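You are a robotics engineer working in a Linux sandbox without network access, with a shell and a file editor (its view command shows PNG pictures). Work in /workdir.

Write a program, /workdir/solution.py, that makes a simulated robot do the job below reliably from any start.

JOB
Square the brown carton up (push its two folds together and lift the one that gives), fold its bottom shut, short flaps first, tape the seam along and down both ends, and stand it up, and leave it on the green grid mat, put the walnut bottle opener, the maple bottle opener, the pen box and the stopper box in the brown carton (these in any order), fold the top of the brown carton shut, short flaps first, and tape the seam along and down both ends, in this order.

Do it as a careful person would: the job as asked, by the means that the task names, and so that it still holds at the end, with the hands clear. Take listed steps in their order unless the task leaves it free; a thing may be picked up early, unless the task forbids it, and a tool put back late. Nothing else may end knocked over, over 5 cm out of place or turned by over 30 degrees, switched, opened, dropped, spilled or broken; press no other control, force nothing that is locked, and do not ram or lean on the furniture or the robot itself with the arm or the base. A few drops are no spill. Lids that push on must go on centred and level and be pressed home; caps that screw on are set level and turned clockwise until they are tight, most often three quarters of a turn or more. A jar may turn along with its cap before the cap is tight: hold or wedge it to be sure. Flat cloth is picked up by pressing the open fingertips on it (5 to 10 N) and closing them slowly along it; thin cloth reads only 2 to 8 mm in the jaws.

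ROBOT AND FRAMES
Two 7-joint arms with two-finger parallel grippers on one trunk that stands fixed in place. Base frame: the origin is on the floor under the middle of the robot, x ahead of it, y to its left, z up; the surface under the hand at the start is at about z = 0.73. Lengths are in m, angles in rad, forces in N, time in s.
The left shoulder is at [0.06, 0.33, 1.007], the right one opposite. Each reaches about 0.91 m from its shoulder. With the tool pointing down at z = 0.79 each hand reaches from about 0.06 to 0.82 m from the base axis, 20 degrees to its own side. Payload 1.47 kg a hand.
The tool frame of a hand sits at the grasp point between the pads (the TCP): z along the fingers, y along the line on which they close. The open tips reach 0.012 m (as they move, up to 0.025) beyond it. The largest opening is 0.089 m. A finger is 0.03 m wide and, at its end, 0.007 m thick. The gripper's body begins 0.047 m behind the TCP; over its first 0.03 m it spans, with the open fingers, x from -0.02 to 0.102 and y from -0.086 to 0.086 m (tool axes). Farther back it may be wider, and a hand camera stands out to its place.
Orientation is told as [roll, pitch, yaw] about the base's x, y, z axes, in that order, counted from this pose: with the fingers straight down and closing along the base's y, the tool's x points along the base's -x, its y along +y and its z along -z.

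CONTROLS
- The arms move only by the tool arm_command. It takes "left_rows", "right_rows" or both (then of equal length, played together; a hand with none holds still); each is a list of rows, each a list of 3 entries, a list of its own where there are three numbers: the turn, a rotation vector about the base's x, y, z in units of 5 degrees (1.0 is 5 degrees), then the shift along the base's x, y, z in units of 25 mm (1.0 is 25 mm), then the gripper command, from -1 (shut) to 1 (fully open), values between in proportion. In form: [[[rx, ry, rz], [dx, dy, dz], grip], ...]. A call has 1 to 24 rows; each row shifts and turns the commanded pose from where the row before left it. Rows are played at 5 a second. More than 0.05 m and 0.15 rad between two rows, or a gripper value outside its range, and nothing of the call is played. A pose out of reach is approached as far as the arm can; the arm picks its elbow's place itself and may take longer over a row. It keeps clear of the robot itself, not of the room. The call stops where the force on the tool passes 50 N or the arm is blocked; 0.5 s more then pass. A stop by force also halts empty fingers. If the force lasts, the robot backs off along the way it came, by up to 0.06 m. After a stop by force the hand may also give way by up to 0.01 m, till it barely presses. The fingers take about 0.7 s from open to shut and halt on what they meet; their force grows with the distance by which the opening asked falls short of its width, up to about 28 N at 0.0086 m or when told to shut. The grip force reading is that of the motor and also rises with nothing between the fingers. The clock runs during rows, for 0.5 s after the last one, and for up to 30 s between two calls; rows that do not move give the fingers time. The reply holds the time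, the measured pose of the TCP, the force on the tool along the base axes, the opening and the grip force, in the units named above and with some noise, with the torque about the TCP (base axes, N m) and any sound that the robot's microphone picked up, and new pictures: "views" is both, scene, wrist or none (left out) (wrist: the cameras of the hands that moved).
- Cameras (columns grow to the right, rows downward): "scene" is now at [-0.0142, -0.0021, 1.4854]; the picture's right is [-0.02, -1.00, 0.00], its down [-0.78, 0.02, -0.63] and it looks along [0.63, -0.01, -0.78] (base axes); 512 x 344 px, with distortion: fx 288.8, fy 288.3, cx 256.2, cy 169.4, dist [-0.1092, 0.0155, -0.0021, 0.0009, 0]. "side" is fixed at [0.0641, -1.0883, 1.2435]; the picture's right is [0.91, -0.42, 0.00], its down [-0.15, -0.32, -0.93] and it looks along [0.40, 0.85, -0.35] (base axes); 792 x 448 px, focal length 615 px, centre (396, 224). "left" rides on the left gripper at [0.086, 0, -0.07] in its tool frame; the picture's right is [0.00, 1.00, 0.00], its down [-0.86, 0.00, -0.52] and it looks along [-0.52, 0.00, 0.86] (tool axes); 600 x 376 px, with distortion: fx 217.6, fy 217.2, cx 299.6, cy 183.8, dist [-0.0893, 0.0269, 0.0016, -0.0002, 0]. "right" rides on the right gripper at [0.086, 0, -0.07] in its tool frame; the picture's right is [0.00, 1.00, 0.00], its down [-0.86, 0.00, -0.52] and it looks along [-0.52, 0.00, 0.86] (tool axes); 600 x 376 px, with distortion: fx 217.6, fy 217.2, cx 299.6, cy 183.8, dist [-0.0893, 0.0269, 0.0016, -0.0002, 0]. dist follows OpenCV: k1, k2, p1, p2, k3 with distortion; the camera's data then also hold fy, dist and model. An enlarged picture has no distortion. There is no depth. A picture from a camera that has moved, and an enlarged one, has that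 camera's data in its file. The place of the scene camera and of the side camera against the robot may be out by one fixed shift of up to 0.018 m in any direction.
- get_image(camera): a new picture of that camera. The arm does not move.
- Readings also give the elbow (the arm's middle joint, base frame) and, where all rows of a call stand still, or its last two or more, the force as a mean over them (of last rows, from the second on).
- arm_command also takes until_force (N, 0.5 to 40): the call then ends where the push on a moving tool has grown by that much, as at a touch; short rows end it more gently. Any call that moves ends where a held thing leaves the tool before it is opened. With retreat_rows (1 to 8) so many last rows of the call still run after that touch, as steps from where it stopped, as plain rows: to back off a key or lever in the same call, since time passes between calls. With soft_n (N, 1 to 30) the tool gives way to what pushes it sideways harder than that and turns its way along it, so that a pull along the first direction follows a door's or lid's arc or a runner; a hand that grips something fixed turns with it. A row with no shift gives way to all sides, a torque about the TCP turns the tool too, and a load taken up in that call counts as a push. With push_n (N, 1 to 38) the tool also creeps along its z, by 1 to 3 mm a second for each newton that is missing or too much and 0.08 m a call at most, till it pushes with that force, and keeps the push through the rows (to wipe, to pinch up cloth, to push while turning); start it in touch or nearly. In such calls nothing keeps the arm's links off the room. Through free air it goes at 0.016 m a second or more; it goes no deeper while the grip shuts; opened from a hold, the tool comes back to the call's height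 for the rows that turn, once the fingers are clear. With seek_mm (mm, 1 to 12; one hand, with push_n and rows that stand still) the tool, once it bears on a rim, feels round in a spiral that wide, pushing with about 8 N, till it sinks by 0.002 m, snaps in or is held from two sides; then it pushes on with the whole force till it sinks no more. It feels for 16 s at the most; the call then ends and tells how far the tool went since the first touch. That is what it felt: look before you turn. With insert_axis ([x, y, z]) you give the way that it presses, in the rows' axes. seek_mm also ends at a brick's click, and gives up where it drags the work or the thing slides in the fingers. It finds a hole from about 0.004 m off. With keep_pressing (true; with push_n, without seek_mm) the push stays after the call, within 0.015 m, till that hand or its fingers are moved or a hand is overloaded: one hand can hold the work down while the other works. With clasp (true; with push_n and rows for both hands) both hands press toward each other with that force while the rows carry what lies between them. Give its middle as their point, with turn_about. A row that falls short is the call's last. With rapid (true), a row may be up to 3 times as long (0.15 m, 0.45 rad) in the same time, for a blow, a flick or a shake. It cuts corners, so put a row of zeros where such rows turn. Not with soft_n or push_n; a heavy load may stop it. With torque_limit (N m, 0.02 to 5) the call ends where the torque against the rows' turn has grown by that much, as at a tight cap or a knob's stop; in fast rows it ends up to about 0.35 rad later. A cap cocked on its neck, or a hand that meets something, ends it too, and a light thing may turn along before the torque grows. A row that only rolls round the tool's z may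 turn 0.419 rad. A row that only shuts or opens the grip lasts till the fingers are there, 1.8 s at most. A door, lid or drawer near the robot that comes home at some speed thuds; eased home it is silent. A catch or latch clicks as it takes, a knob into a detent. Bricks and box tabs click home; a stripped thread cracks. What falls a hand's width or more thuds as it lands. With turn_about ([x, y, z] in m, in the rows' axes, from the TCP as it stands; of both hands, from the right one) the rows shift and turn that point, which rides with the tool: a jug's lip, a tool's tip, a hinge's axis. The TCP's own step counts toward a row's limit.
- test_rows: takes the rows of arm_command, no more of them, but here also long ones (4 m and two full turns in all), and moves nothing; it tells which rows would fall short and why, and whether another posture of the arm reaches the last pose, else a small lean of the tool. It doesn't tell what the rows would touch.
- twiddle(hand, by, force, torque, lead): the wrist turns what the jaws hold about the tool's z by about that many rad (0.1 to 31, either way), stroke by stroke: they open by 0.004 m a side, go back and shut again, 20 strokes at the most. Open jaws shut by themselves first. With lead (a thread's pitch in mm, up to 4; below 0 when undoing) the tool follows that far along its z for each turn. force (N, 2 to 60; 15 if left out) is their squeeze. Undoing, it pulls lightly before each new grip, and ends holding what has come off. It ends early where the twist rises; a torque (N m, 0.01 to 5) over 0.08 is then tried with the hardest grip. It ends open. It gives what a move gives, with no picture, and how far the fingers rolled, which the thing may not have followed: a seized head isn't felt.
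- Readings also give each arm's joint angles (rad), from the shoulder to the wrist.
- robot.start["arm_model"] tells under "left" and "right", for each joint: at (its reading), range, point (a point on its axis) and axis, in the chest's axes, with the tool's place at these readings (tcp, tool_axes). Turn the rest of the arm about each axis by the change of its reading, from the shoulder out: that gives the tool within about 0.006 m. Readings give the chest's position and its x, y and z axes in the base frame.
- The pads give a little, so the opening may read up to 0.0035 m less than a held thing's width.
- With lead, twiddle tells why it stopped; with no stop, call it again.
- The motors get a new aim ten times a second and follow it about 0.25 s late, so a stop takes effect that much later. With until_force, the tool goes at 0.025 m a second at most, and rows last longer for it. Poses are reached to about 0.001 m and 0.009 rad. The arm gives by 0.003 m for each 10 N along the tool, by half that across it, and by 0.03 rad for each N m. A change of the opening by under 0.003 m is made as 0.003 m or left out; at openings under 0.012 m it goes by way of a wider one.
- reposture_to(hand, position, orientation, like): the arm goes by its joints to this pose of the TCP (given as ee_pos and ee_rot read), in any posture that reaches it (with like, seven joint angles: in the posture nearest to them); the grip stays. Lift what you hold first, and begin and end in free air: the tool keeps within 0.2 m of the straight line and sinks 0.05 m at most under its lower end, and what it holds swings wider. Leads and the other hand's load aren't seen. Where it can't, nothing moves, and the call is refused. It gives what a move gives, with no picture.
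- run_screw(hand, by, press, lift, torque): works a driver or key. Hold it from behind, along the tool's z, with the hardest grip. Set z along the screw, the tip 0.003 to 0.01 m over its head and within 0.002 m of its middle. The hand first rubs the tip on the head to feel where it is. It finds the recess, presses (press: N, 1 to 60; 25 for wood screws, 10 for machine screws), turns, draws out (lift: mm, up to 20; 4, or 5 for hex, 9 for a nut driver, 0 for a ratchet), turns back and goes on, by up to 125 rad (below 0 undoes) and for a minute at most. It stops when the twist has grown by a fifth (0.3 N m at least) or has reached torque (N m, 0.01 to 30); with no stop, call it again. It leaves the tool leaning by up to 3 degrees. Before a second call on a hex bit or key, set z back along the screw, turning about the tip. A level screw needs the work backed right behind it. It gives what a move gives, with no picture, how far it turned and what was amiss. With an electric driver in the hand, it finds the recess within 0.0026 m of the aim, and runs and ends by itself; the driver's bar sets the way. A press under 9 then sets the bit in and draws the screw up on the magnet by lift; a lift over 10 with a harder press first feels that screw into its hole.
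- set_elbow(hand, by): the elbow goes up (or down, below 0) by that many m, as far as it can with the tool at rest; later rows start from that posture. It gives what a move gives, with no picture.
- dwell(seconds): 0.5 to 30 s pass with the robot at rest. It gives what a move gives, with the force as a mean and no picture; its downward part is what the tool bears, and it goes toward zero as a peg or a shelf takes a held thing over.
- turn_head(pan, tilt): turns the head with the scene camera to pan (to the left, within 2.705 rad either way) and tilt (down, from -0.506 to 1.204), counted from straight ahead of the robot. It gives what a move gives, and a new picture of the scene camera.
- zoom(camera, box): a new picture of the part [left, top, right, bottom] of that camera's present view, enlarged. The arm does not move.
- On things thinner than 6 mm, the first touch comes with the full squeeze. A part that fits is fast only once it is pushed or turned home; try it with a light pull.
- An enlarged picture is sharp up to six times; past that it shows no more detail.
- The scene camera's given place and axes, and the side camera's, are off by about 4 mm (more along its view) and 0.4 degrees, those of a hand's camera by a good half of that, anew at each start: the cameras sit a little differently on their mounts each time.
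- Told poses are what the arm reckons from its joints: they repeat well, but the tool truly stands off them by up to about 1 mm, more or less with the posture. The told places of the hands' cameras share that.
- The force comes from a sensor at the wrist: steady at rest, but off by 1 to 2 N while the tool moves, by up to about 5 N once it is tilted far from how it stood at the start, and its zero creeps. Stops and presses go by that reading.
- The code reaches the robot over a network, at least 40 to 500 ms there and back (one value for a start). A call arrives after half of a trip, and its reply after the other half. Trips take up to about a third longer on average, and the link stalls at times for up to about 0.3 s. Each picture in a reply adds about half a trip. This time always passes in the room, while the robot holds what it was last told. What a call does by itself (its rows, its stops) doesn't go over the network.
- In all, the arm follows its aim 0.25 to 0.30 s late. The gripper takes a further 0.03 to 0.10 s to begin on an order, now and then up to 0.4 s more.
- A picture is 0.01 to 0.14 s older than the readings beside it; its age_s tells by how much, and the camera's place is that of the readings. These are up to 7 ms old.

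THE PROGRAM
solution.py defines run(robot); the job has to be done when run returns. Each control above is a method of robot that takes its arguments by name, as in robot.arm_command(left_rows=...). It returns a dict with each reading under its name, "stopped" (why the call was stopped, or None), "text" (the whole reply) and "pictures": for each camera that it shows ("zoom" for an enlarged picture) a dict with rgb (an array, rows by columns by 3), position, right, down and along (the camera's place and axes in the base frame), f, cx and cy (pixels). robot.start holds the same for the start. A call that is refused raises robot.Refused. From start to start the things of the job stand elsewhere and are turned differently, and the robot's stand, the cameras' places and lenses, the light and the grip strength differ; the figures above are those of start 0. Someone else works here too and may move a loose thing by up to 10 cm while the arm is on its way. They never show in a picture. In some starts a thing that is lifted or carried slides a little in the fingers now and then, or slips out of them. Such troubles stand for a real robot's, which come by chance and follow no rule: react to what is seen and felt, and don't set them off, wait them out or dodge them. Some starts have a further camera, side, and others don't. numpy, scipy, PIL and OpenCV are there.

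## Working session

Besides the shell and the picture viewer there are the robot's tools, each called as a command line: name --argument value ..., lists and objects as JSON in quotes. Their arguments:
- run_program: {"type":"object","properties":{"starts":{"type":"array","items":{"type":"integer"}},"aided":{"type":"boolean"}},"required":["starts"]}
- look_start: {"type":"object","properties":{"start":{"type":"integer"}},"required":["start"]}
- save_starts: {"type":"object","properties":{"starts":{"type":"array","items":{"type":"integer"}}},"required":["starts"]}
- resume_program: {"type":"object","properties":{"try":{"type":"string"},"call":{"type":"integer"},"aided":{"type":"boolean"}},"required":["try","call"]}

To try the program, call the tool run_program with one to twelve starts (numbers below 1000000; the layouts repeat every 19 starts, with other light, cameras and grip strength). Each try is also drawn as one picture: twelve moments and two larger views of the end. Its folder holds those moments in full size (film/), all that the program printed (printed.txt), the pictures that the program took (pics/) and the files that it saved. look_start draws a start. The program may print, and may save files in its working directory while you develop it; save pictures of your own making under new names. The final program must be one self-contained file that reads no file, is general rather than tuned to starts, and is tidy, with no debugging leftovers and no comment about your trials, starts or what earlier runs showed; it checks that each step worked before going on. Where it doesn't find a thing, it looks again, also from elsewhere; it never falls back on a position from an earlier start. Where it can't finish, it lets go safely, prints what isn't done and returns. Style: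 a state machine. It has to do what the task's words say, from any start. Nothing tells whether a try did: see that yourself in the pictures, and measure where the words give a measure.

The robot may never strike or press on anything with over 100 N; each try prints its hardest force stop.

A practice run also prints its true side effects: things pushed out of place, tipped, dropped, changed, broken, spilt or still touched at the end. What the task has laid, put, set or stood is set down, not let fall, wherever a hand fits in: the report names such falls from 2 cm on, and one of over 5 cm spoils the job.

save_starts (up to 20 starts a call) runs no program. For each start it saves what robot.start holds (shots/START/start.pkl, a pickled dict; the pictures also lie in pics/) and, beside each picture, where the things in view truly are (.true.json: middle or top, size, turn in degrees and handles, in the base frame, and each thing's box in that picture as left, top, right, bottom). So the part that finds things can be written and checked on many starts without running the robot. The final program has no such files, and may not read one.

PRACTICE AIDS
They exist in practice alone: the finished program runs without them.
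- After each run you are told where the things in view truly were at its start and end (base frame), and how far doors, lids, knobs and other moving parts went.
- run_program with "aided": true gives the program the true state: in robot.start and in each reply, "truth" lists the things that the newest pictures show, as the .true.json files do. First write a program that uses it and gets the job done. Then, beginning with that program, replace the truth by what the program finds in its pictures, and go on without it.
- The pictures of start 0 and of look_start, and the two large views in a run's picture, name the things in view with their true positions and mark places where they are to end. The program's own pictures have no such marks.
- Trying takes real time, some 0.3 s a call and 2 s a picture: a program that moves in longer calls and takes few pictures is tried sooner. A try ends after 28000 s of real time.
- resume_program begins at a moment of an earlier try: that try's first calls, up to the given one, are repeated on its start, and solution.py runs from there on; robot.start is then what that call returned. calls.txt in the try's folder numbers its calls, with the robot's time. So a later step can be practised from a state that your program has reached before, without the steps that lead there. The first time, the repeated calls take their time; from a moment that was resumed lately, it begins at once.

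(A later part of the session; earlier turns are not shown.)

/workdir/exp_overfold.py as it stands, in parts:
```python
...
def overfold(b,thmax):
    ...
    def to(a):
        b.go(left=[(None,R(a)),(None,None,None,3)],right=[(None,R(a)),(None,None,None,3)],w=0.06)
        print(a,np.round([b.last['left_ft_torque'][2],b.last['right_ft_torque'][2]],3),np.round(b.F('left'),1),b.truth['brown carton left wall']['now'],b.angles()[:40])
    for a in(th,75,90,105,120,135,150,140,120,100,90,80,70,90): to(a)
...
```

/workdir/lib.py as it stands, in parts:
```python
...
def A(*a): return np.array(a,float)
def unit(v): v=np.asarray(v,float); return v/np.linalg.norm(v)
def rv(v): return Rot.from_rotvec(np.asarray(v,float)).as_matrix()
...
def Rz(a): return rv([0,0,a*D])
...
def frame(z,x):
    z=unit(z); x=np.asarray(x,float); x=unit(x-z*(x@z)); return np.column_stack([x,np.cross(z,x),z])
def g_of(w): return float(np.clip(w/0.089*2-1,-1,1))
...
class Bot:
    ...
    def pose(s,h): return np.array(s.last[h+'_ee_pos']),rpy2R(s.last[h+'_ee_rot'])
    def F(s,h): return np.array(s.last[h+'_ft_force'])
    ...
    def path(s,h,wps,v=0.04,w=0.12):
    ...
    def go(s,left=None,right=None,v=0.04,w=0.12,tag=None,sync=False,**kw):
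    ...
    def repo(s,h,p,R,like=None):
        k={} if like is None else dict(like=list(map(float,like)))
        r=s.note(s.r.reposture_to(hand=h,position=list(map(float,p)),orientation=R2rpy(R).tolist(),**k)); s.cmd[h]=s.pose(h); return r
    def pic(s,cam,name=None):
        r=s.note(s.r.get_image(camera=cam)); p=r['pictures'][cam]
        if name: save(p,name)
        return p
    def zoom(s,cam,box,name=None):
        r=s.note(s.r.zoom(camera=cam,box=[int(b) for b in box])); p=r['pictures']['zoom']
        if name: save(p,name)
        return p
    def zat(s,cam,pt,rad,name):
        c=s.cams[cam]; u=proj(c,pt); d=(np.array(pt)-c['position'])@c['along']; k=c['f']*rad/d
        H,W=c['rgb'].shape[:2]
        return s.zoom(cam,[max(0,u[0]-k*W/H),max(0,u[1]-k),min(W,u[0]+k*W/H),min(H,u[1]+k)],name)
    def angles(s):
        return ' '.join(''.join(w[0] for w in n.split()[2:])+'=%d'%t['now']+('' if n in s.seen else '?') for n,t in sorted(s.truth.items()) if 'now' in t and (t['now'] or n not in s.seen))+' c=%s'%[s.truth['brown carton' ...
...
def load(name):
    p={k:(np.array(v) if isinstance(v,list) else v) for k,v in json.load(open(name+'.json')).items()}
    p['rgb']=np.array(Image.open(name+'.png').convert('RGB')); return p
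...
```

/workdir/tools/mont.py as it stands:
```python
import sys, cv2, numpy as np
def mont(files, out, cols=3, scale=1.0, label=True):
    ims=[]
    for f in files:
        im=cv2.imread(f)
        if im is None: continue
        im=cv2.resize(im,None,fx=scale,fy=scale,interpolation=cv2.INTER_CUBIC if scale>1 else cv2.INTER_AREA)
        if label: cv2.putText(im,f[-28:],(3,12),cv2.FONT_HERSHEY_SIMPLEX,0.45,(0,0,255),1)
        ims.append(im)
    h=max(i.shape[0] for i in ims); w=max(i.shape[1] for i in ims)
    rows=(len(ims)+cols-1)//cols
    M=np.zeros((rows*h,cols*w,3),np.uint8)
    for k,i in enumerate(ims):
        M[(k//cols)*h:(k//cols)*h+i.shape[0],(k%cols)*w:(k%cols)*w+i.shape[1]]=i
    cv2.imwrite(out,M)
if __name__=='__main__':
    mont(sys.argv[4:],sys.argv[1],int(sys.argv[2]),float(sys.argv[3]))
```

```bash
cd /workdir; for d in runs/00[2-7]*; do echo $d: $(ls $d | grep png | tr '\n' ' '); done; ls tmp | head -50; cat tools/k_tape.py; cat tools/kin.py; python3 - <<'E'
import json
for t in json.load(open('/workdir/shots/0/pics/000_scene.true.json'))['things']: print(json.dumps(t)[:300])
E
```

```text
runs/002_start0: card.png card_side.png carton.png carton_side.png film.png gun.png gun_side.png gun_wrist.png hand_side.png
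runs/003_start10: film.png g_half2.png g_open.png g_open2.png g_shut.png g_shut2.png l1.png l1z.png r1.png r1z.png top.png top2.png top2z.png topz.png
runs/004_start0: film.png s0.png s30.png s60.png s8.png s90.png sz.png
runs/005_start0: film.png s30.png s60.png s8.png s90.png sz.png
runs/006_start0: film.png s30.png s60.png s8.png s90.png sz.png
runs/007_start0: film.png s1.png s2.png s3.png s4_2.png s4_8.png w0.png w1.png w2.png w3.png
a.py
m1.png
m2.png
import sys; sys.path.insert(0,'/workdir/tools')
from kin import *
ez=A(0,0,1)
def gunpose(P,s,tilt,be):
    Rt=frame(A(np.sin(be*D),0,-np.cos(be*D)),A(0,0,1) if be>0 else A(1,0,0)); pt=A(-0.05,-0.017,0.005); roller=A(0.141,-0.051,0)
    Gm=np.column_stack([-ez,-s,np.cross(ez,s)]); Gm=rv(np.cross(ez,s)*tilt*D)@Gm
    return P+Gm@(pt-roller),Gm@Rt
def path(c,sa,be,top):
    s=Rz(sa)@A(1,0,0); P=lambda u,v:A(c[0],c[1],top)+u*s+v*ez
    return [gunpose(P(-0.15,0.03),s,0,be),gunpose(P(-0.13,-0.05),s,0,be),gunpose(P(-0.125,0.01),s,0,be),gunpose(P(-0.05,0.01),s,0,be),gunpose(P(0.125,0.01),s,65,be),gunpose(P(0.125,-0.05),s,65,be),gunpose(P(0.135,-0.05),s,30,be)]
def seg(a,b,n=5): return a+(b-a)*np.linspace(0,1,n)[:,None]
def score(c,sa,be,top):
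    P=interp(path(c,sa,be,top),0.03,0.15); best=(-9,)
    for q in sols('right',*P[0],n=5):
        qs,ok=track('right',q,P)
        if not ok: continue
        m=min(margin('right',x).min() for x in qs); j4=min(x[3] for x in qs); cl=9; zl=9
        for x in qs:
            T,R,pts,_=fk('right',x,True)
            body=np.vstack([seg(pts[3],pts[5]),seg(pts[5],T-0.2*R[:,2],2),seg(T-0.2*R[:,2],T-0.05*R[:,2],3)])
            cl=min(cl,np.linalg.norm(body[2:,:2]-[0.06,-0.33],axis=1).min(),np.linalg.norm(body[:,:2],axis=1).min()); zl=min(zl,body[:,2].min())
        sc=min(m,(j4-0.55),(cl-0.13)*8,(zl-0.79)*15)
        if sc>best[0]: best=(sc,m,j4,cl,zl,qs[0])
    return best
if __name__=='__main__':
  for be in(10,35):
    for sa in(120,150,180,200,220):
        o=[]
        for c in[(0.5,-0.06),(0.5,-0.2),(0.58,-0.06),(0.58,-0.2)]:
            o.append('%5.2f/%5.2f'%(score(c,sa,be,0.904)[0],score(c,sa,be,0.83)[0]))
        print(be,sa,*o,flush=True)
import sys; sys.path.insert(0,'/workdir')
from lib import *
import pickle
from scipy.optimize import least_squares
M=pickle.load(open('/workdir/shots/0/start.pkl','rb'))['arm_model']
CH=A(0,0,1.007)
def fk(h,q,full=False):
    m=M[h]; R=np.eye(3); t=np.zeros(3); pts=[]; axs=[]
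    for i in range(7):
        a=unit(m['axis'][i]); p=np.array(m['point'][i])
        pts.append(R@p+t+CH); axs.append(R@a)
        Ri=rv(a*(q[i]-m['at'][i])); t=R@(p-Ri@p)+t; R=R@Ri
    P=R@np.array(m['tcp'])+t+CH; RR=R@np.array(m['tool_axes']).T
    return (P,RR,np.array(pts),np.array(axs)) if full else (P,RR)
def lim(h): return np.array(M[h]['range']).T
def jac(h,q):
    P,R,pts,axs=fk(h,q,True); return P,R,np.vstack([np.cross(axs,P-pts).T,axs.T])
def ik(h,p,R,q0,it=100):
    q=np.array(q0,float); lo,hi=lim(h)
    for _ in range(it):
        P,Rc,J=jac(h,q); e=np.r_[p-P,Rot.from_matrix(R@Rc.T).as_rotvec()*0.3]; J[3:]*=0.3
        if np.linalg.norm(e)<1e-4: return q
        dq=J.T@np.linalg.solve(J@J.T+1e-4*np.eye(6),e); dq*=min(1,0.3/np.abs(dq).max()); q=np.clip(q+dq,lo,hi)
    return None
def sols(h,p,R,n=40,seed=0):
    rng=np.random.default_rng(seed); lo,hi=lim(h); out=[]
    for _ in range(n):
        q=ik(h,p,R,rng.uniform(lo,hi))
        if q is not None: out.append(q)
    return out
def interp(poses,v=0.02,w=0.1):
    out=[poses[0]]
    for (p0,Ra),(p1,Rb) in zip(poses[:-1],poses[1:]):
        d=Rot.from_matrix(Rb@Ra.T).as_rotvec(); n=max(1,int(np.ceil(max(np.linalg.norm(p1-p0)/v,np.linalg.norm(d)/w))))
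        out+=[(p0+(p1-p0)*i/n,rv(d*i/n)@Ra) for i in range(1,n+1)]
    return out
def margin(h,q):
    lo,hi=lim(h); return np.minimum(q-lo,hi-q)
def track(h,q,poses):
    qs=[]; lo,hi=lim(h)
    for p,R in poses:
        for _ in range(2):
            P,Rc,J=jac(h,q); N=np.eye(7)-np.linalg.pinv(J)@J
            g=np.exp(-(q-lo)*3)-np.exp(-(hi-q)*3); q=q+np.clip(N@g*0.5,-0.05,0.05)
        q1=ik(h,p,R,q,30)
        if q1 is None or np.abs(q1-q).max()>0.6: return qs,False
        q=q1; qs.append(q)
    return qs,True
def plan(h,poses,n=30,show=6):
    P=interp(poses); res=[]
    for q in sols(h,*P[0],n=n):
        qs,ok=track(h,q,P)
        if not qs: continue
        el=np.array([fk(h,x,True)[2][3] for x in qs])
        res.append((ok,len(qs),min(margin(h,x).min() for x in qs),qs,el))
    res.sort(key=lambda r:(-r[1],-round(r[2],1),-r[4][:,2].min()))
    for ok,k,m,qs,el in res[:show]: print(ok,k,len(P),round(m,2),np.round(qs[0],2),np.round(qs[-1],2),np.round(el[0],2),np.round(el[-1],2))
    return res
{"name": "brown carton", "centre": [0.532, -0.108, 0.732], "size": [0.22, 0.096, 0.004], "yaw": -69.0, "tilt": 0, "foot_top_z": [0.73, 0.733]}
{"name": "green grid mat", "top": [0.588, -0.16, 0.73], "size": [0.45, 0.3], "yaw": -90.0}
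{"name": "walnut bottle opener", "centre": [0.511, 0.105, 0.741], "size": [0.048, 0.128, 0.022], "yaw": 102.0, "tilt": 0, "foot_top_z": [0.73, 0.752], "box": [211, 166, 229, 202]}
{"name": "brown carton inside", "top": [0.493, -0.123, 0.808], "size": [0.208, 0.138], "yaw": -69.0}
{"name": "maple bottle opener", "centre": [0.489, 0.262, 0.741], "size": [0.048, 0.128, 0.022], "yaw": -11.0, "tilt": 0, "foot_top_z": [0.73, 0.752], "box": [147, 180, 188, 198]}
{"name": "pen box", "centre": [0.639, 0.276, 0.743], "size": [0.04, 0.15, 0.026], "yaw": 44.0, "tilt": 0, "foot_top_z": [0.73, 0.756], "box": [149, 137, 192, 171]}
{"name": "stopper box", "centre": [0.688, 0.111, 0.749], "size": [0.095, 0.044, 0.038], "yaw": 45.0, "tilt": 0, "foot_top_z": [0.73, 0.768], "box": [206, 129, 233, 155]}
{"name": "brown carton back bottom flap", "centre": [0.506, -0.279, 0.741], "handles": [[0.491, -0.323, 0.741]], "moves": "turns", "axis": [0.36, -0.93, 0.0], "pivot": [0.541, -0.265, 0.741], "now": 0.0, "shut_open": [90.0, 0.0], "box": [303, 165, 372, 203]}
{"name": "brown carton right bottom flap", "centre": [0.522, -0.31, 0.734], "handles": [[0.486, -0.298, 0.734]], "moves": "turns", "axis": [-0.36, 0.93, -0.03], "pivot": [0.558, -0.296, 0.734], "now": -0.0, "shut_open": [90.0, 0.0]}
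{"name": "brown carton back wall", "centre": [0.586, -0.247, 0.741], "moves": "turns", "axis": [-0.93, -0.36, 0.0], "pivot": [0.626, -0.35, 0.739], "now": 178.0, "shut_open": [90.0, 0.0], "box": [288, 145, 360, 185]}
{"name": "brown carton front bottom flap", "centre": [0.452, -0.139, 0.732], "handles": [[0.411, -0.116, 0.732]], "moves": "turns", "axis": [-0.36, 0.93, 0.0], "pivot": [0.487, -0.125, 0.732], "now": 0.0, "shut_open": [90.0, 0.0], "box": [260, 185, 332, 221]}
{"name": "brown carton left bottom flap", "centre": [0.443, -0.105, 0.738], "handles": [[0.424, -0.138, 0.739]], "moves": "turns", "axis": [0.36, -0.93, 0.03], "pivot": [0.478, -0.091, 0.738], "now": 0.0, "shut_open": [90.0, 0.0], "box": [259, 184, 313, 219]}
{"name": "brown carton right wall", "centre": [0.599, -0.28, 0.734], "moves": "turns", "axis": [-0.93, -0.36, 0.0], "pivot": [0.572, -0.21, 0.733], "now": 2.0, "shut_open": [90.0, 0.0]}
{"name": "brown carton left wall", "centre": [0.52, -0.075, 0.738], "moves": "turns", "axis": [-0.93, -0.36, 0.0], "pivot": [0.547, -0.145, 0.739], "now": 2.0, "shut_open": [90.0, 0.0], "box": [248, 164, 302, 200]}
{"name": "brown carton back top flap", "centre": [0.667, -0.216, 0.741], "handles": [[0.695, -0.206, 0.741]], "moves": "turns", "axis": [-0.36, 0.93, 0.0], "pivot": [0.631, -0.23, 0.741], "now": 0.0, "shut_open": [90.0, 0.0], "box": [280, 132, 343, 163]}
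{"name": "brown carton right top flap", "centre": [0.676, -0.25, 0.734], "handles": [[0.704, -0.24, 0.734]], "moves": "turns", "axis": [0.36, -0.93, 0.03], "pivot": [0.64, -0.264, 0.734], "now": -0.0, "shut_open": [90.0, 0.0]}
```

```bash
cd /workdir; python3 tools/mont.py tmp/m1.png 2 1 runs/002_start0/card.png runs/002_start0/card_side.png runs/002_start0/gun.png runs/007_start0/s2.png; python3 -c "
from PIL import Image; print(Image.open('tmp/m1.png').size)"
```

```text
(1584, 896)
```

View /workdir/tmp/m1.png

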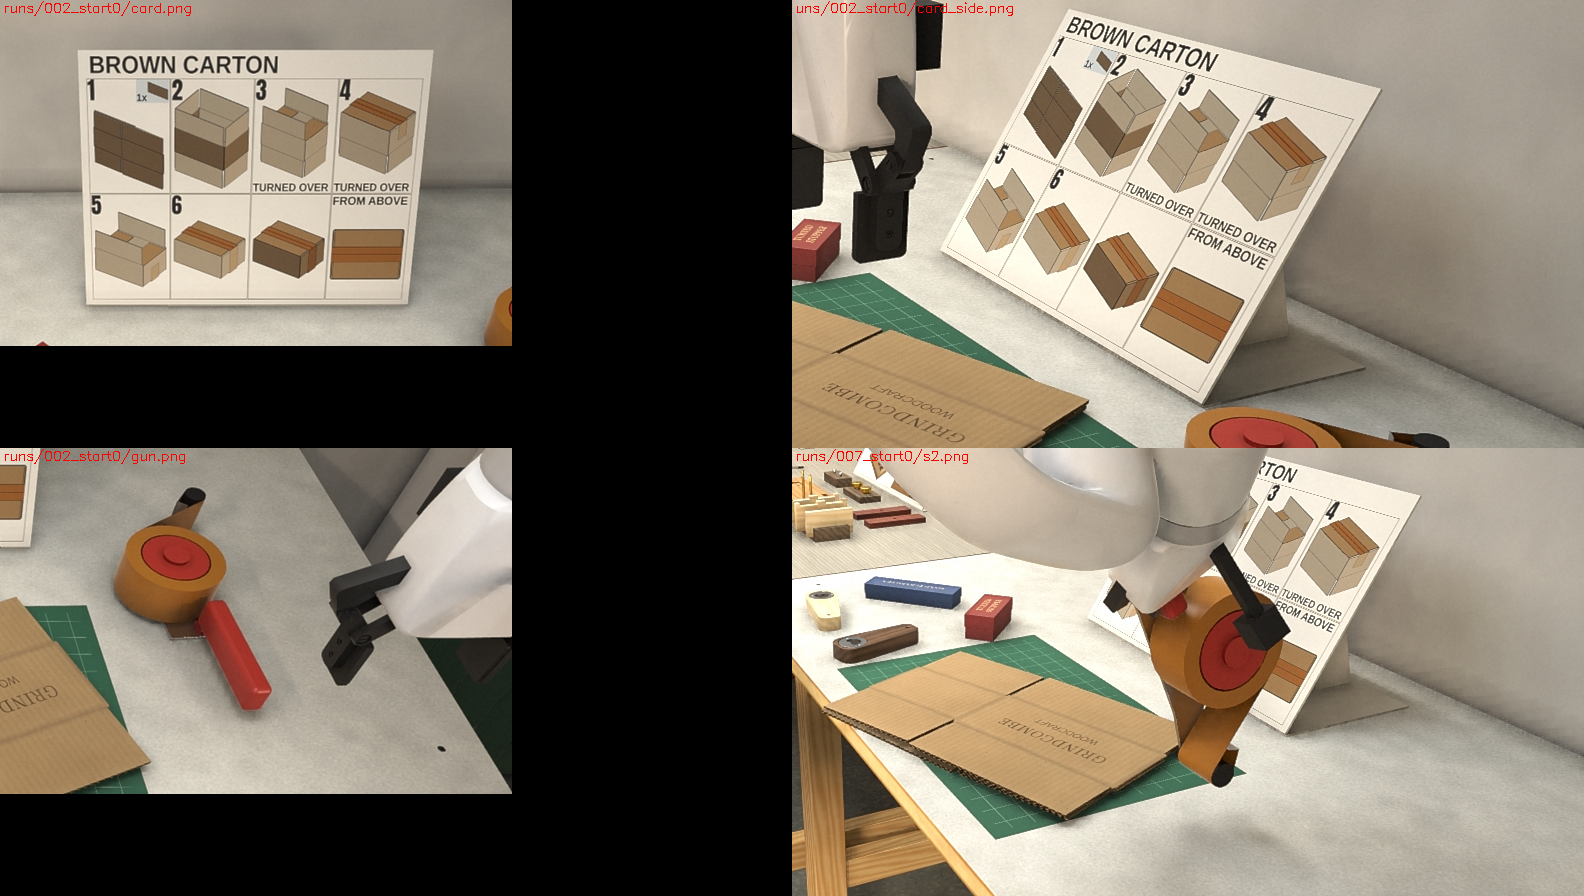

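```bash
cd /workdir; cat > solution.py <<'E'
import sys; sys.path.insert(0,'/workdir')
from lib import *
import pickle
ez=A(0,0,1)
def geom(b):
    T=b.truth; l=A(*T['brown carton left wall']['centre']); r=A(*T['brown carton right wall']['centre'])
    ey=unit((l-r)*[1,1,0]); return (l+r)/2,np.cross(ey,ez),ey
def run(robot):
    b=Bot(robot); b.cams=pickle.load(open('/workdir/shots/0/start.pkl','rb'))['pictures']
    b.pic('scene')
    c,ex,ey=geom(b); top=c+0.048*ez; print(c,ex)
    hold=[(None,None,None,3)]
    rep=lambda t:print(t,np.round(b.F('left'),1),np.round(b.F('right'),1),b.angles())
    look=lambda n:b.zat('side',c+0.07*ez,0.15,n)
    for i in range(3):
        b.go(right=[(b.cmd['right'][0]-0.003*ez,)]+hold); rep('R')
        if b.F('right')[2]>10: break
    R=rv(-ex*40*D)@frame(-ez,-ey)
    def hand(ph,dr=0,dn=0):
        inw=ex; w=0.04
        a=np.sin(ph*D)*inw+np.cos(ph*D)*ez; n=-np.cos(ph*D)*inw+np.sin(ph*D)*ez
        k=top-0.077*inw+(0.056+0.01*max(0,1-ph/50)+dr)*a+(0.002+dn)*n+0.075*ey
        return k+(0.02+0.007*max(0,1-ph/90)*0)*inw-R@A(-0.015,0,0.0245),R,g_of(w)
    ps=b.cmd['left'][0]
    b.go(left=[(ps+0.12*ez,),(ps+0.12*ez+0.12*ey,None,g_of(0.04))],v=0.02); rep('off')
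    b.go(left=[hand(0,0.06,0.015)]); b.go(left=[hand(0,0,0.015)],v=0.02); look('h0')
    for a0,a1 in((0,30),(30,60),(60,80),(80,90)):
        b.go(left=[hand(a) for a in np.linspace(a0,a1,7)]+hold); rep(a1)
    look('h1')
    for i in range(3):
        b.go(left=[(b.cmd['left'][0]-0.002*ez,)]+hold); rep('L')
        if b.F('left')[2]>7: break
    b.go(right=[(b.cmd['right'][0]+0.03*ez,),(b.cmd['right'][0]+0.1*ez-0.1*ey,)],v=0.02); rep('alone')
    for i in range(3):
        b.go(left=[(b.cmd['left'][0]-0.002*ez,)]+hold); rep('L')
        if b.F('left')[2]>12: break
    look('h2'); b.zat('scene',c+0.05*ez,0.15,'h3')
E
```

```text
(no output)
```

resume_program --try "018_start0" --call 73 --aided true

```text
start 0: the program ran to its end; ended at 230 s after 21 calls; force stops 0; side effects: carton back bottom is still touched; carton front bottom is still touched; picture: runs/020_start0/film.png
truly, at the start (base frame, m): brown carton middle [0.532, -0.108, 0.732], turned -69.0 degrees; green grid mat top [0.588, -0.16, 0.73], turned -90.0 degrees; walnut bottle opener middle [0.511, 0.105, 0.741], turned 102.0 degrees; brown carton inside top [0.493, -0.123, 0.808], turned -69.0 degrees; maple bottle opener middle [0.489, 0.262, 0.741], turned -11.0 degrees; pen box middle [0.639, 0.276, 0.743], turned 44.0 degrees; stopper box middle [0.688, 0.111, 0.749], turned 45.0 degrees; brown carton back bottom flap middle [0.506, -0.279, 0.741], turned to 0.0 degrees (shut 90.0, open 0.0); brown carton right bottom flap middle [0.522, -0.31, 0.734], turned to -0.0 degrees (shut 90.0, open 0.0); brown carton back wall middle [0.586, -0.247, 0.741], turned to 178.0 degrees (shut 90.0, open 0.0); brown carton front bottom flap middle [0.452, -0.139, 0.732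], turned to 0.0 degrees (shut 90.0, open 0.0); brown carton left bottom flap middle [0.443, -0.105, 0.738], turned to 0.0 degrees (shut 90.0, open 0.0); brown carton right wall middle [0.599, -0.28, 0.734], turned to 2.0 degrees (shut 90.0, open 0.0); brown carton left wall middle [0.52, -0.075, 0.738], turned to 2.0 degrees (shut 90.0, open 0.0); brown carton back top flap middle [0.667, -0.216, 0.741], turned to 0.0 degrees (shut 90.0, open 0.0); brown carton right top flap middle [0.676, -0.25, 0.734], turned to -0.0 degrees (shut 90.0, open 0.0)
truly, at the end (base frame, m): brown carton middle [0.45, -0.155, 0.854], turned -97.0 degrees; walnut bottle opener middle [0.511, 0.105, 0.741], turned 102.0 degrees; brown carton inside top [0.526, -0.164, 0.896], turned -97.0 degrees; maple bottle opener middle [0.489, 0.262, 0.741], turned -11.0 degrees; pen box middle [0.639, 0.276, 0.743], turned 44.0 degrees; stopper box middle [0.688, 0.111, 0.749], turned 45.0 degrees; brown carton left bottom flap middle [0.537, -0.088, 0.898], turned to 90.0 degrees (shut 90.0, open 0.0); brown carton left wall middle [0.54, -0.05, 0.854], turned to 92.4 degrees (shut 90.0, open 0.0); brown carton front bottom flap middle [0.488, -0.16, 0.902], turned to 90.3 degrees (shut 90.0, open 0.0); brown carton back bottom flap middle [0.565, -0.163, 0.902], turned to 90.3 degrees (shut 90.0, open 0.0); brown carton back wall middle [0.603, -0.167, 0.854], turned to 87.6 degrees (shut 90.0, open 0.0); brown carton right bottom flap middle [0.516, -0.234, 0.898], turned to 90.0 degrees (shut 90.0, open 0.0); brown carton left top flap middle [0.54, -0.049, 0.771], turned to -1.2 degrees (shut 90.0, open 0.0); brown carton right wall middle [0.513, -0.272, 0.854], turned to 92.4 degrees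 (shut 90.0, open 0.0); brown carton front top flap middle [0.45, -0.155, 0.768], turned to 1.1 degrees (shut 90.0, open 0.0); brown carton back top flap middle [0.601, -0.167, 0.768], turned to 3.3 degrees (shut 90.0, open 0.0)
truly, parts that move: brown carton back bottom flap turns from 90 (shut) to 0 (open) degrees: 0 at the start, 0 to 90.5 on the way, 90.3 at the end; brown carton right bottom flap turns from 90 (shut) to 0 (open) degrees: -0 at the start, -0.2 to 92.8 on the way, 90 at the end; brown carton back wall turns from 90 (shut) to 0 (open) degrees: 178 at the start, 87.1 to 178 on the way, 87.6 at the end; brown carton front bottom flap turns from 90 (shut) to 0 (open) degrees: 0 at the start, -0.2 to 90.3 on the way, 90.3 at the end; brown carton left bottom flap turns from 90 (shut) to 0 (open) degrees: 0 at the start, 0 to 93.1 on the way, 90 at the end; brown carton right wall turns from 90 (shut) to 0 (open) degrees: 2 at the start, 2 to 92.9 on the way, 92.4 at the end; brown carton left wall turns from 90 (shut) to 0 (open) degrees: 2 at the start, 2 to 92.9 on the way, 92.4 at the end; brown carton back top flap turns from 90 (shut) to 0 (open) degrees: 0 at the start, -0.8 to 5.7 on the way, 3.3 at the end
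[ 0.5185 -0.1605  0.854 ] [ 0.9977 -0.0671  0.    ]
R [1.5 0.2 3.8] [-1.2  0.4  5.6] bbf=89 btf=1 bw=89 fbf=0 ftf=2 lbf=92 lw=90 rbf=92 rtf=0 rw=90 c=[[0.442, -0.156, 0.854], -94.0, 90]
R [ 2.  -0.1  3.8] [-2.1  0.2  9.1] bbf=90 btf=2 bw=89 fbf=0 ftf=2 lbf=92 lw=90 rbf=92 rtf=0 rw=90 c=[[0.442, -0.156, 0.854], -94.0, 90]
R [ 2.3 -0.3  3.8] [-2.   0.4 13.5] bbf=90 btf=2 bw=89 fbf=0 ftf=1 lbf=92 lw=90 rbf=92 rtf=0 rw=90 c=[[0.443, -0.156, 0.854], -94.0, 90]
off [-0.1  0.2 -0.4] [-0.4  0.5 13.2] bbf=90 btf=3 bw=89 fbf=0 ftf=1 lbf=90 lw=90 rbf=90 rtf=0 rw=90 c=[[0.444, -0.157, 0.854], -94.0, 90]
30 [-4.4  0.9  4.1] [ 4.6  0.7 11.3] bbf=90 btf=4 bw=87 fbf=14 ftf=0 lbf=90 lw=92 rbf=90 rtf=0 rw=92 c=[[0.45, -0.155, 0.854], -97.0, 90]
60 [-2.2 -0.6  7.7] [ 2.8  0.4 11.7] bbf=90 btf=3 bw=87 fbf=46 ftf=0? lbf=90 ltf=-1 lw=92 rbf=90 rtf=0 rw=92 c=[[0.45, -0.155, 0.854], -97.0, 90]
80 [-0.2 -1.8  6.8] [ 0.5  0.6 12.8] bbf=90 btf=3 bw=87 fbf=72 ftf=0? lbf=90 ltf=-1 lw=92 rbf=90 rtf=0 rw=92 c=[[0.449, -0.155, 0.854], -97.0, 90]
90 [ 0.6 -2.9  6.3] [ 0.   0.4 13. ] bbf=90 btf=2 bw=87 fbf=84 ftf=0? lbf=90 ltf=-1 lw=92 rbf=90 rtf=0 rw=92 c=[[0.449, -0.155, 0.854], -97.0, 90]
L [ 0.2 -1.7  5.5] [ 0.   0.1 12.8] bbf=90 btf=2 bw=87 fbf=87 ftf=0? lbf=90 ltf=-1 lw=92 rbf=90 rtf=0 rw=92 c=[[0.449, -0.155, 0.854], -97.0, 90]
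L [ 0.8 -1.5  6. ] [-0.3  0.4 13. ] bbf=90 btf=2 bw=87 fbf=89 ftf=0? lbf=90 ltf=-1 lw=92 rbf=90 rtf=0 rw=92 c=[[0.449, -0.155, 0.854], -97.0, 90]
L [ 0.1 -0.8  8.5] [ 0.1  0.3 12.7] bbf=90 btf=2 bw=87 fbf=89 ftf=0? lbf=90 ltf=-1 lw=92 rbf=90 rtf=0 rw=92 c=[[0.449, -0.155, 0.854], -97.0, 90]
alone [-0.9  0.1  9.5] [ 0.5  0.8 -0.2] bbf=90 btf=2 bw=87 fbf=89 ftf=1 lbf=89 ltf=-1 lw=92 rbf=89 rtf=0? rw=92 c=[[0.449, -0.155, 0.854], -97.0, 90]
   off left [ 0.0014 -0.0001  0.0067]
L [-1.4  0.3 11.8] [ 0.3  0.9 -0.2] bbf=90 btf=2 bw=87 fbf=90 ftf=1 lbf=89 ltf=-1 lw=92 rbf=89 rtf=0? rw=92 c=[[0.449, -0.155, 0.854], -97.0, 90]
   off left [ 0.002  -0.0003  0.0084]
L [-1.4  0.5 14. ] [ 0.3  0.9 -0.1] bbf=90 btf=3 bw=87 fbf=90 ftf=1 lbf=90 ltf=-1 lw=92 rbf=90 rtf=0? rw=92 c=[[0.45, -0.155, 0.854], -97.0, 90]
```

```bash
cd /workdir; d=$(ls -d runs/* | tail -1); python3 tools/mont.py tmp/m1.png 2 0.8 $d/h?.png
```

```text
(no output)
```

View /workdir/tmp/m1.png

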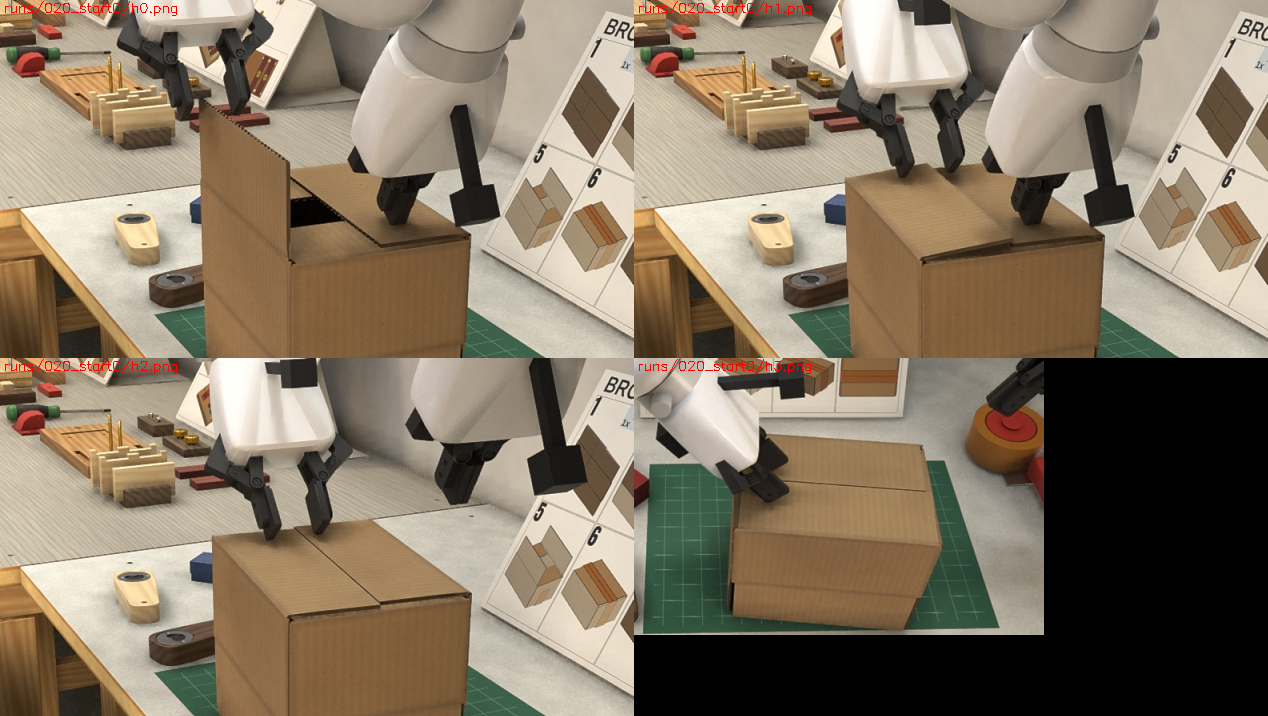

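```bash
cd /workdir; tail -2 runs/020_start0/calls.txt
cat > solution.py <<'E'
import sys; sys.path.insert(0,'/workdir')
from lib import *
import pickle
ez=A(0,0,1)
def geom(b):
    T=b.truth; l=A(*T['brown carton left wall']['centre']); r=A(*T['brown carton right wall']['centre'])
    ey=unit((l-r)*[1,1,0]); return (l+r)/2,np.cross(ey,ez),ey
def run(robot):
    b=Bot(robot); b.cams=pickle.load(open('/workdir/shots/0/start.pkl','rb'))['pictures']
    b.pic('scene')
    c,ex,ey=geom(b); top=c+0.05*ez; print(c,ex)
    hold=[(None,None,None,3)]
    rep=lambda t:print(t,np.round(b.F('left'),1),np.round(b.F('right'),1),b.angles()[-50:])
    G=Rz(3); g0=A(0.721,-0.486,0.759); be=15*D
    Rt=frame(A(np.sin(be),0,-np.cos(be)),A(1,0,0)); pt=A(-0.055,-0.017,0.005)
    p=g0+G@pt; R=G@Rt
    b.go(right=[(A(0.55,-0.45,1.05),)])
    b.repo('right',p+A(0,0,0.12),R,like=[0,0.3,0,1.8,0,0.3,0]); print(b.last['right_joint angles'])
    b.go(right=[(p+A(0,0,0.04),R,g_of(0.05)),(p,)],v=0.015,tag='at')
    b.go(right=[(None,None,-1)],tag='grip')
    b.go(right=[(p+A(0,0,0.1),),(p+A(0,0,0.3),)],v=0.025,tag='lift'); print(b.truth.get('red tape gun'))
    roller=A(0.141,-0.051,0); s=ey
    def gun(u,v,tilt=0):
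        Gm=np.column_stack([-ez,-s,np.cross(ez,s)]); Gm=rv(np.cross(ez,s)*tilt*D)@Gm
        return top+u*s+v*ez+Gm@(pt-roller),Gm@Rt
    b.go(right=[gun(-0.25,0.05)]+hold,tag='nose'); print(b.last['right_joint angles'],b.truth.get('red tape gun'))
    b.zat('side',top-0.2*s+0.1*ez,0.22,'h0'); b.pic('right','h1')
    b.go(right=[gun(-0.16,0.03),gun(-0.145,-0.045)]+hold,v=0.02,tag='near')
    b.zat('side',top-0.13*s,0.1,'h2'); b.zoom('right',[200,100,400,300],'h3')
E
```

```text
93 229.4 s zoom
94 230.1 s zoom
```

resume_program --try "020_start0" --call 94 --aided true

```text
start 0: the program ran to its end; ended at 257 s after 13 calls; force stops 0; side effects: carton back bottom is still touched; carton front bottom is still touched; tape gun is still touched; picture: runs/021_start0/film.png
truly, at the start (base frame, m): brown carton middle [0.532, -0.108, 0.732], turned -69.0 degrees; green grid mat top [0.588, -0.16, 0.73], turned -90.0 degrees; walnut bottle opener middle [0.511, 0.105, 0.741], turned 102.0 degrees; brown carton inside top [0.493, -0.123, 0.808], turned -69.0 degrees; maple bottle opener middle [0.489, 0.262, 0.741], turned -11.0 degrees; pen box middle [0.639, 0.276, 0.743], turned 44.0 degrees; stopper box middle [0.688, 0.111, 0.749], turned 45.0 degrees; brown carton back bottom flap middle [0.506, -0.279, 0.741], turned to 0.0 degrees (shut 90.0, open 0.0); brown carton right bottom flap middle [0.522, -0.31, 0.734], turned to -0.0 degrees (shut 90.0, open 0.0); brown carton back wall middle [0.586, -0.247, 0.741], turned to 178.0 degrees (shut 90.0, open 0.0); brown carton front bottom flap middle [0.452, -0.139, 0.732], turned to 0.0 degrees (shut 90.0, open 0.0); brown carton left bottom flap middle [0.443, -0.105, 0.738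], turned to 0.0 degrees (shut 90.0, open 0.0); brown carton right wall middle [0.599, -0.28, 0.734], turned to 2.0 degrees (shut 90.0, open 0.0); brown carton left wall middle [0.52, -0.075, 0.738], turned to 2.0 degrees (shut 90.0, open 0.0); brown carton back top flap middle [0.667, -0.216, 0.741], turned to 0.0 degrees (shut 90.0, open 0.0); brown carton right top flap middle [0.676, -0.25, 0.734], turned to -0.0 degrees (shut 90.0, open 0.0)
truly, at the end (base frame, m): brown carton middle [0.45, -0.155, 0.854], turned -97.0 degrees; walnut bottle opener middle [0.511, 0.105, 0.741], turned 102.0 degrees; brown carton inside top [0.526, -0.164, 0.896], turned -97.0 degrees; maple bottle opener middle [0.489, 0.262, 0.741], turned -11.0 degrees; pen box middle [0.639, 0.276, 0.743], turned 44.0 degrees; stopper box middle [0.688, 0.111, 0.749], turned 45.0 degrees; brown carton left bottom flap middle [0.537, -0.088, 0.898], turned to 90.0 degrees (shut 90.0, open 0.0); red tape gun middle [0.504, -0.357, 0.998], turned -10.0 degrees; brown carton left wall middle [0.54, -0.05, 0.854], turned to 92.4 degrees (shut 90.0, open 0.0); brown carton front bottom flap middle [0.488, -0.16, 0.902], turned to 90.3 degrees (shut 90.0, open 0.0); brown carton back bottom flap middle [0.566, -0.163, 0.902], turned to 90.3 degrees (shut 90.0, open 0.0); brown carton back wall middle [0.603, -0.167, 0.854], turned to 87.6 degrees (shut 90.0, open 0.0); brown carton right bottom flap middle [0.516, -0.234, 0.898], turned to 90.0 degrees (shut 90.0, open 0.0); brown carton left top flap middle [0.54, -0.049, 0.771], turned to -1.2 degrees (shut 90.0, open 0.0); brown carton front top flap middle [0.451, -0.155, 0.768], turned to 0.6 degrees (shut 90.0, open 0.0); brown carton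 back top flap middle [0.601, -0.167, 0.768], turned to 3.6 degrees (shut 90.0, open 0.0)
truly, parts that move: brown carton back bottom flap turns from 90 (shut) to 0 (open) degrees: 0 at the start, 0 to 90.5 on the way, 90.3 at the end; brown carton right bottom flap turns from 90 (shut) to 0 (open) degrees: -0 at the start, -0 to 92.8 on the way, 90 at the end; brown carton back wall turns from 90 (shut) to 0 (open) degrees: 178 at the start, 87.6 to 178 on the way, 87.6 at the end; brown carton front bottom flap turns from 90 (shut) to 0 (open) degrees: 0 at the start, -0.2 to 90.3 on the way, 90.3 at the end; brown carton left bottom flap turns from 90 (shut) to 0 (open) degrees: 0 at the start, 0 to 92.8 on the way, 90 at the end; brown carton right wall turns from 90 (shut) to 0 (open) degrees: 2 at the start, 2 to 92.4 on the way, 92.4 at the end; brown carton left wall turns from 90 (shut) to 0 (open) degrees: 2 at the start, 2 to 92.4 on the way, 92.4 at the end; brown carton back top flap turns from 90 (shut) to 0 (open) degrees: 0 at the start, 0 to 4 on the way, 3.6 at the end
[ 0.5265 -0.161   0.854 ] [ 0.9927 -0.1207  0.    ]
[-0.408, 0.463, 0.119, 1.747, 0.061, 0.689, -0.4]
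[238.1] at | l [ 0.5251 -0.0817  0.9307] F[-0.9, 0.3, 13.8] w0.0403 | r [ 0.6668 -0.5061  0.7636] F[0.8, 0.0, -0.2] w0.0497
[239.5] grip | l [ 0.5251 -0.0817  0.9306] F[-1.0, 0.2, 13.9] w0.0403 | r [ 0.6669 -0.506   0.7638] F[1.0, 0.0, 0.1] w0.0221
[243.0] lift | l [ 0.5252 -0.0817  0.9307] F[-1.0, 0.0, 13.8] w0.0403 | r [ 0.6663 -0.5057  1.0636] F[0.4, 0.0, -4.1] w0.0221
{'name': 'red tape gun', 'centre': [0.721, -0.485, 1.056], 'size': [0.307, 0.125, 0.058], 'yaw': 3.0, 'tilt': 3, 'foot_top_z': [1.02, 1.093], 'handles': [[0.629, -0.507, 1.061]]}
[250.8] nose | l [ 0.5252 -0.0817  0.9306] F[-0.8, 0.1, 13.7] w0.0403 | r [ 0.4874 -0.443   1.1487] F[0.9, -0.3, -3.8] w0.0221
[0.192, -0.682, -0.543, 2.396, -2.7, -0.08, -0.799] {'name': 'red tape gun', 'centre': [0.492, -0.461, 1.093], 'size': [0.307, 0.125, 0.058], 'yaw': -10.0, 'tilt': 92, 'foot_top_z': [0.938, 1.247], 'handles': [[0.49, -0.443, 1.186]]}
[255.4] near | l [ 0.5252 -0.0817  0.9306] F[-0.9, 0.1, 13.8] w0.0403 | r [ 0.5    -0.3388  1.0543] F[0.6, -0.3, -3.3] w0.0221
```

```bash
cd /workdir; d=$(ls -d runs/* | tail -1); python3 tools/mont.py tmp/m1.png 2 0.8 $d/h?.png; tail -1 $d/calls.txt
```

```text
107 256.5 s zoom
```

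View /workdir/tmp/m1.png

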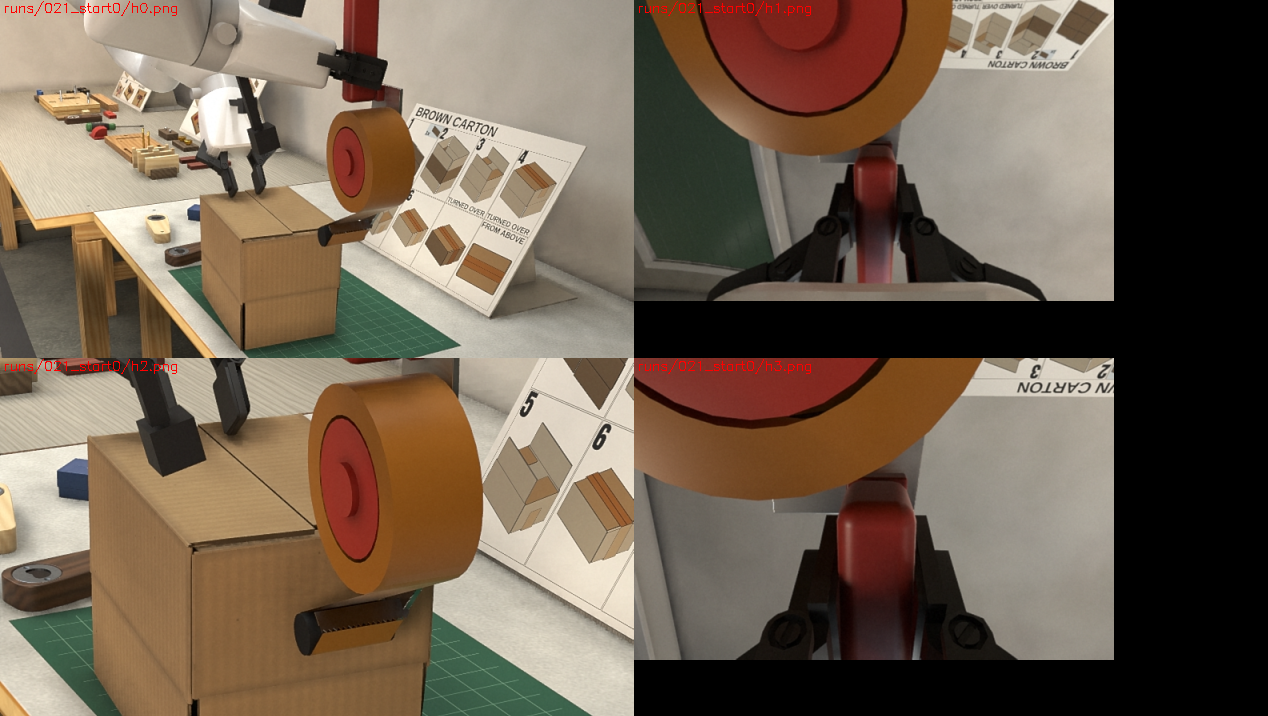

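```bash
cd /workdir; cat > tapelib.py <<'E'
import sys; sys.path.insert(0,'/workdir')
from lib import *
import pickle
ez=A(0,0,1)
hold=[(None,None,None,3)]
class T:
    def __init__(t,robot,c=A(0.5265,-0.161,0.854),yaw=-6.93):
        t.b=b=Bot(robot); b.cams=pickle.load(open('/workdir/shots/0/start.pkl','rb'))['pictures']
        t.ex,t.s,_=Rz(yaw).T; t.top=c+0.05*ez; be=15*D
        t.Rt=frame(A(np.sin(be),0,-np.cos(be)),A(1,0,0)); t.k=A(-0.055,-0.017,0.005)-A(0.141,-0.051,0)
        t.known=set(b.truth)
    def gun(t,u,v,tilt=0):
        s=t.s; Gm=np.column_stack([-ez,-s,np.cross(ez,s)]); Gm=rv(np.cross(ez,s)*tilt*D)@Gm
        return t.top+u*s+v*ez+Gm@t.k,Gm@t.Rt
    def uv(t):
        p,R=t.b.pose('right'); Gm=R@t.Rt.T; d=p-Gm@t.k-t.top
        return np.round(A(d@t.s,d[2])*1000,1)
    def rep(t,tag=''):
        b=t.b; f=lambda h:np.round(A(b.F(h)@t.ex,b.F(h)@t.s,b.F(h)[2]),1)
        print(tag,t.uv(),'L',f('left'),'R',f('right'),np.round(b.last['right_ft_torque'],2),b.angles().replace('lw=92','').replace('rw=92','').replace('bw=87',''),[b.truth[n] for n in b.truth if n not in t.known and 'tape' in n and 'gun' not in n])
    def mv(t,*pts,**k):
        k.setdefault('v',0.004)
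        t.b.go(right=[t.gun(*p) for p in pts]+hold,**k); t.rep(pts[-1])
    def look(t,n,u,v,r=0.08,cam='side'): t.b.zat(cam,t.top+u*t.s+v*ez,r,n)
E
cat > solution.py <<'E'
import sys; sys.path.insert(0,'/workdir')
from tapelib import *
def run(robot):
    t=T(robot); b=t.b; b.pic('scene')
    b.go(right=[t.gun(-0.115,-0.045)],v=0.002,until_force=3); t.rep('touch')
    u=t.uv()[0]/1000+0.004
    t.mv((u,-0.045)); t.look('h0',-0.12,-0.02)
    t.mv((u,-0.03)); t.mv((u,-0.015)); t.mv((u,-0.002)); t.look('h1',-0.12,-0.02)
    t.mv((u+0.003,0.006),(u+0.01,0.009)); t.mv((-0.09,0.009)); t.look('h2',-0.12,-0.0)
    t.mv((-0.06,0.009)); t.mv((-0.03,0.009)); t.look('h3',-0.08,0.0,0.1)
    print(list(b.truth))
E
```

```text
(no output)
```

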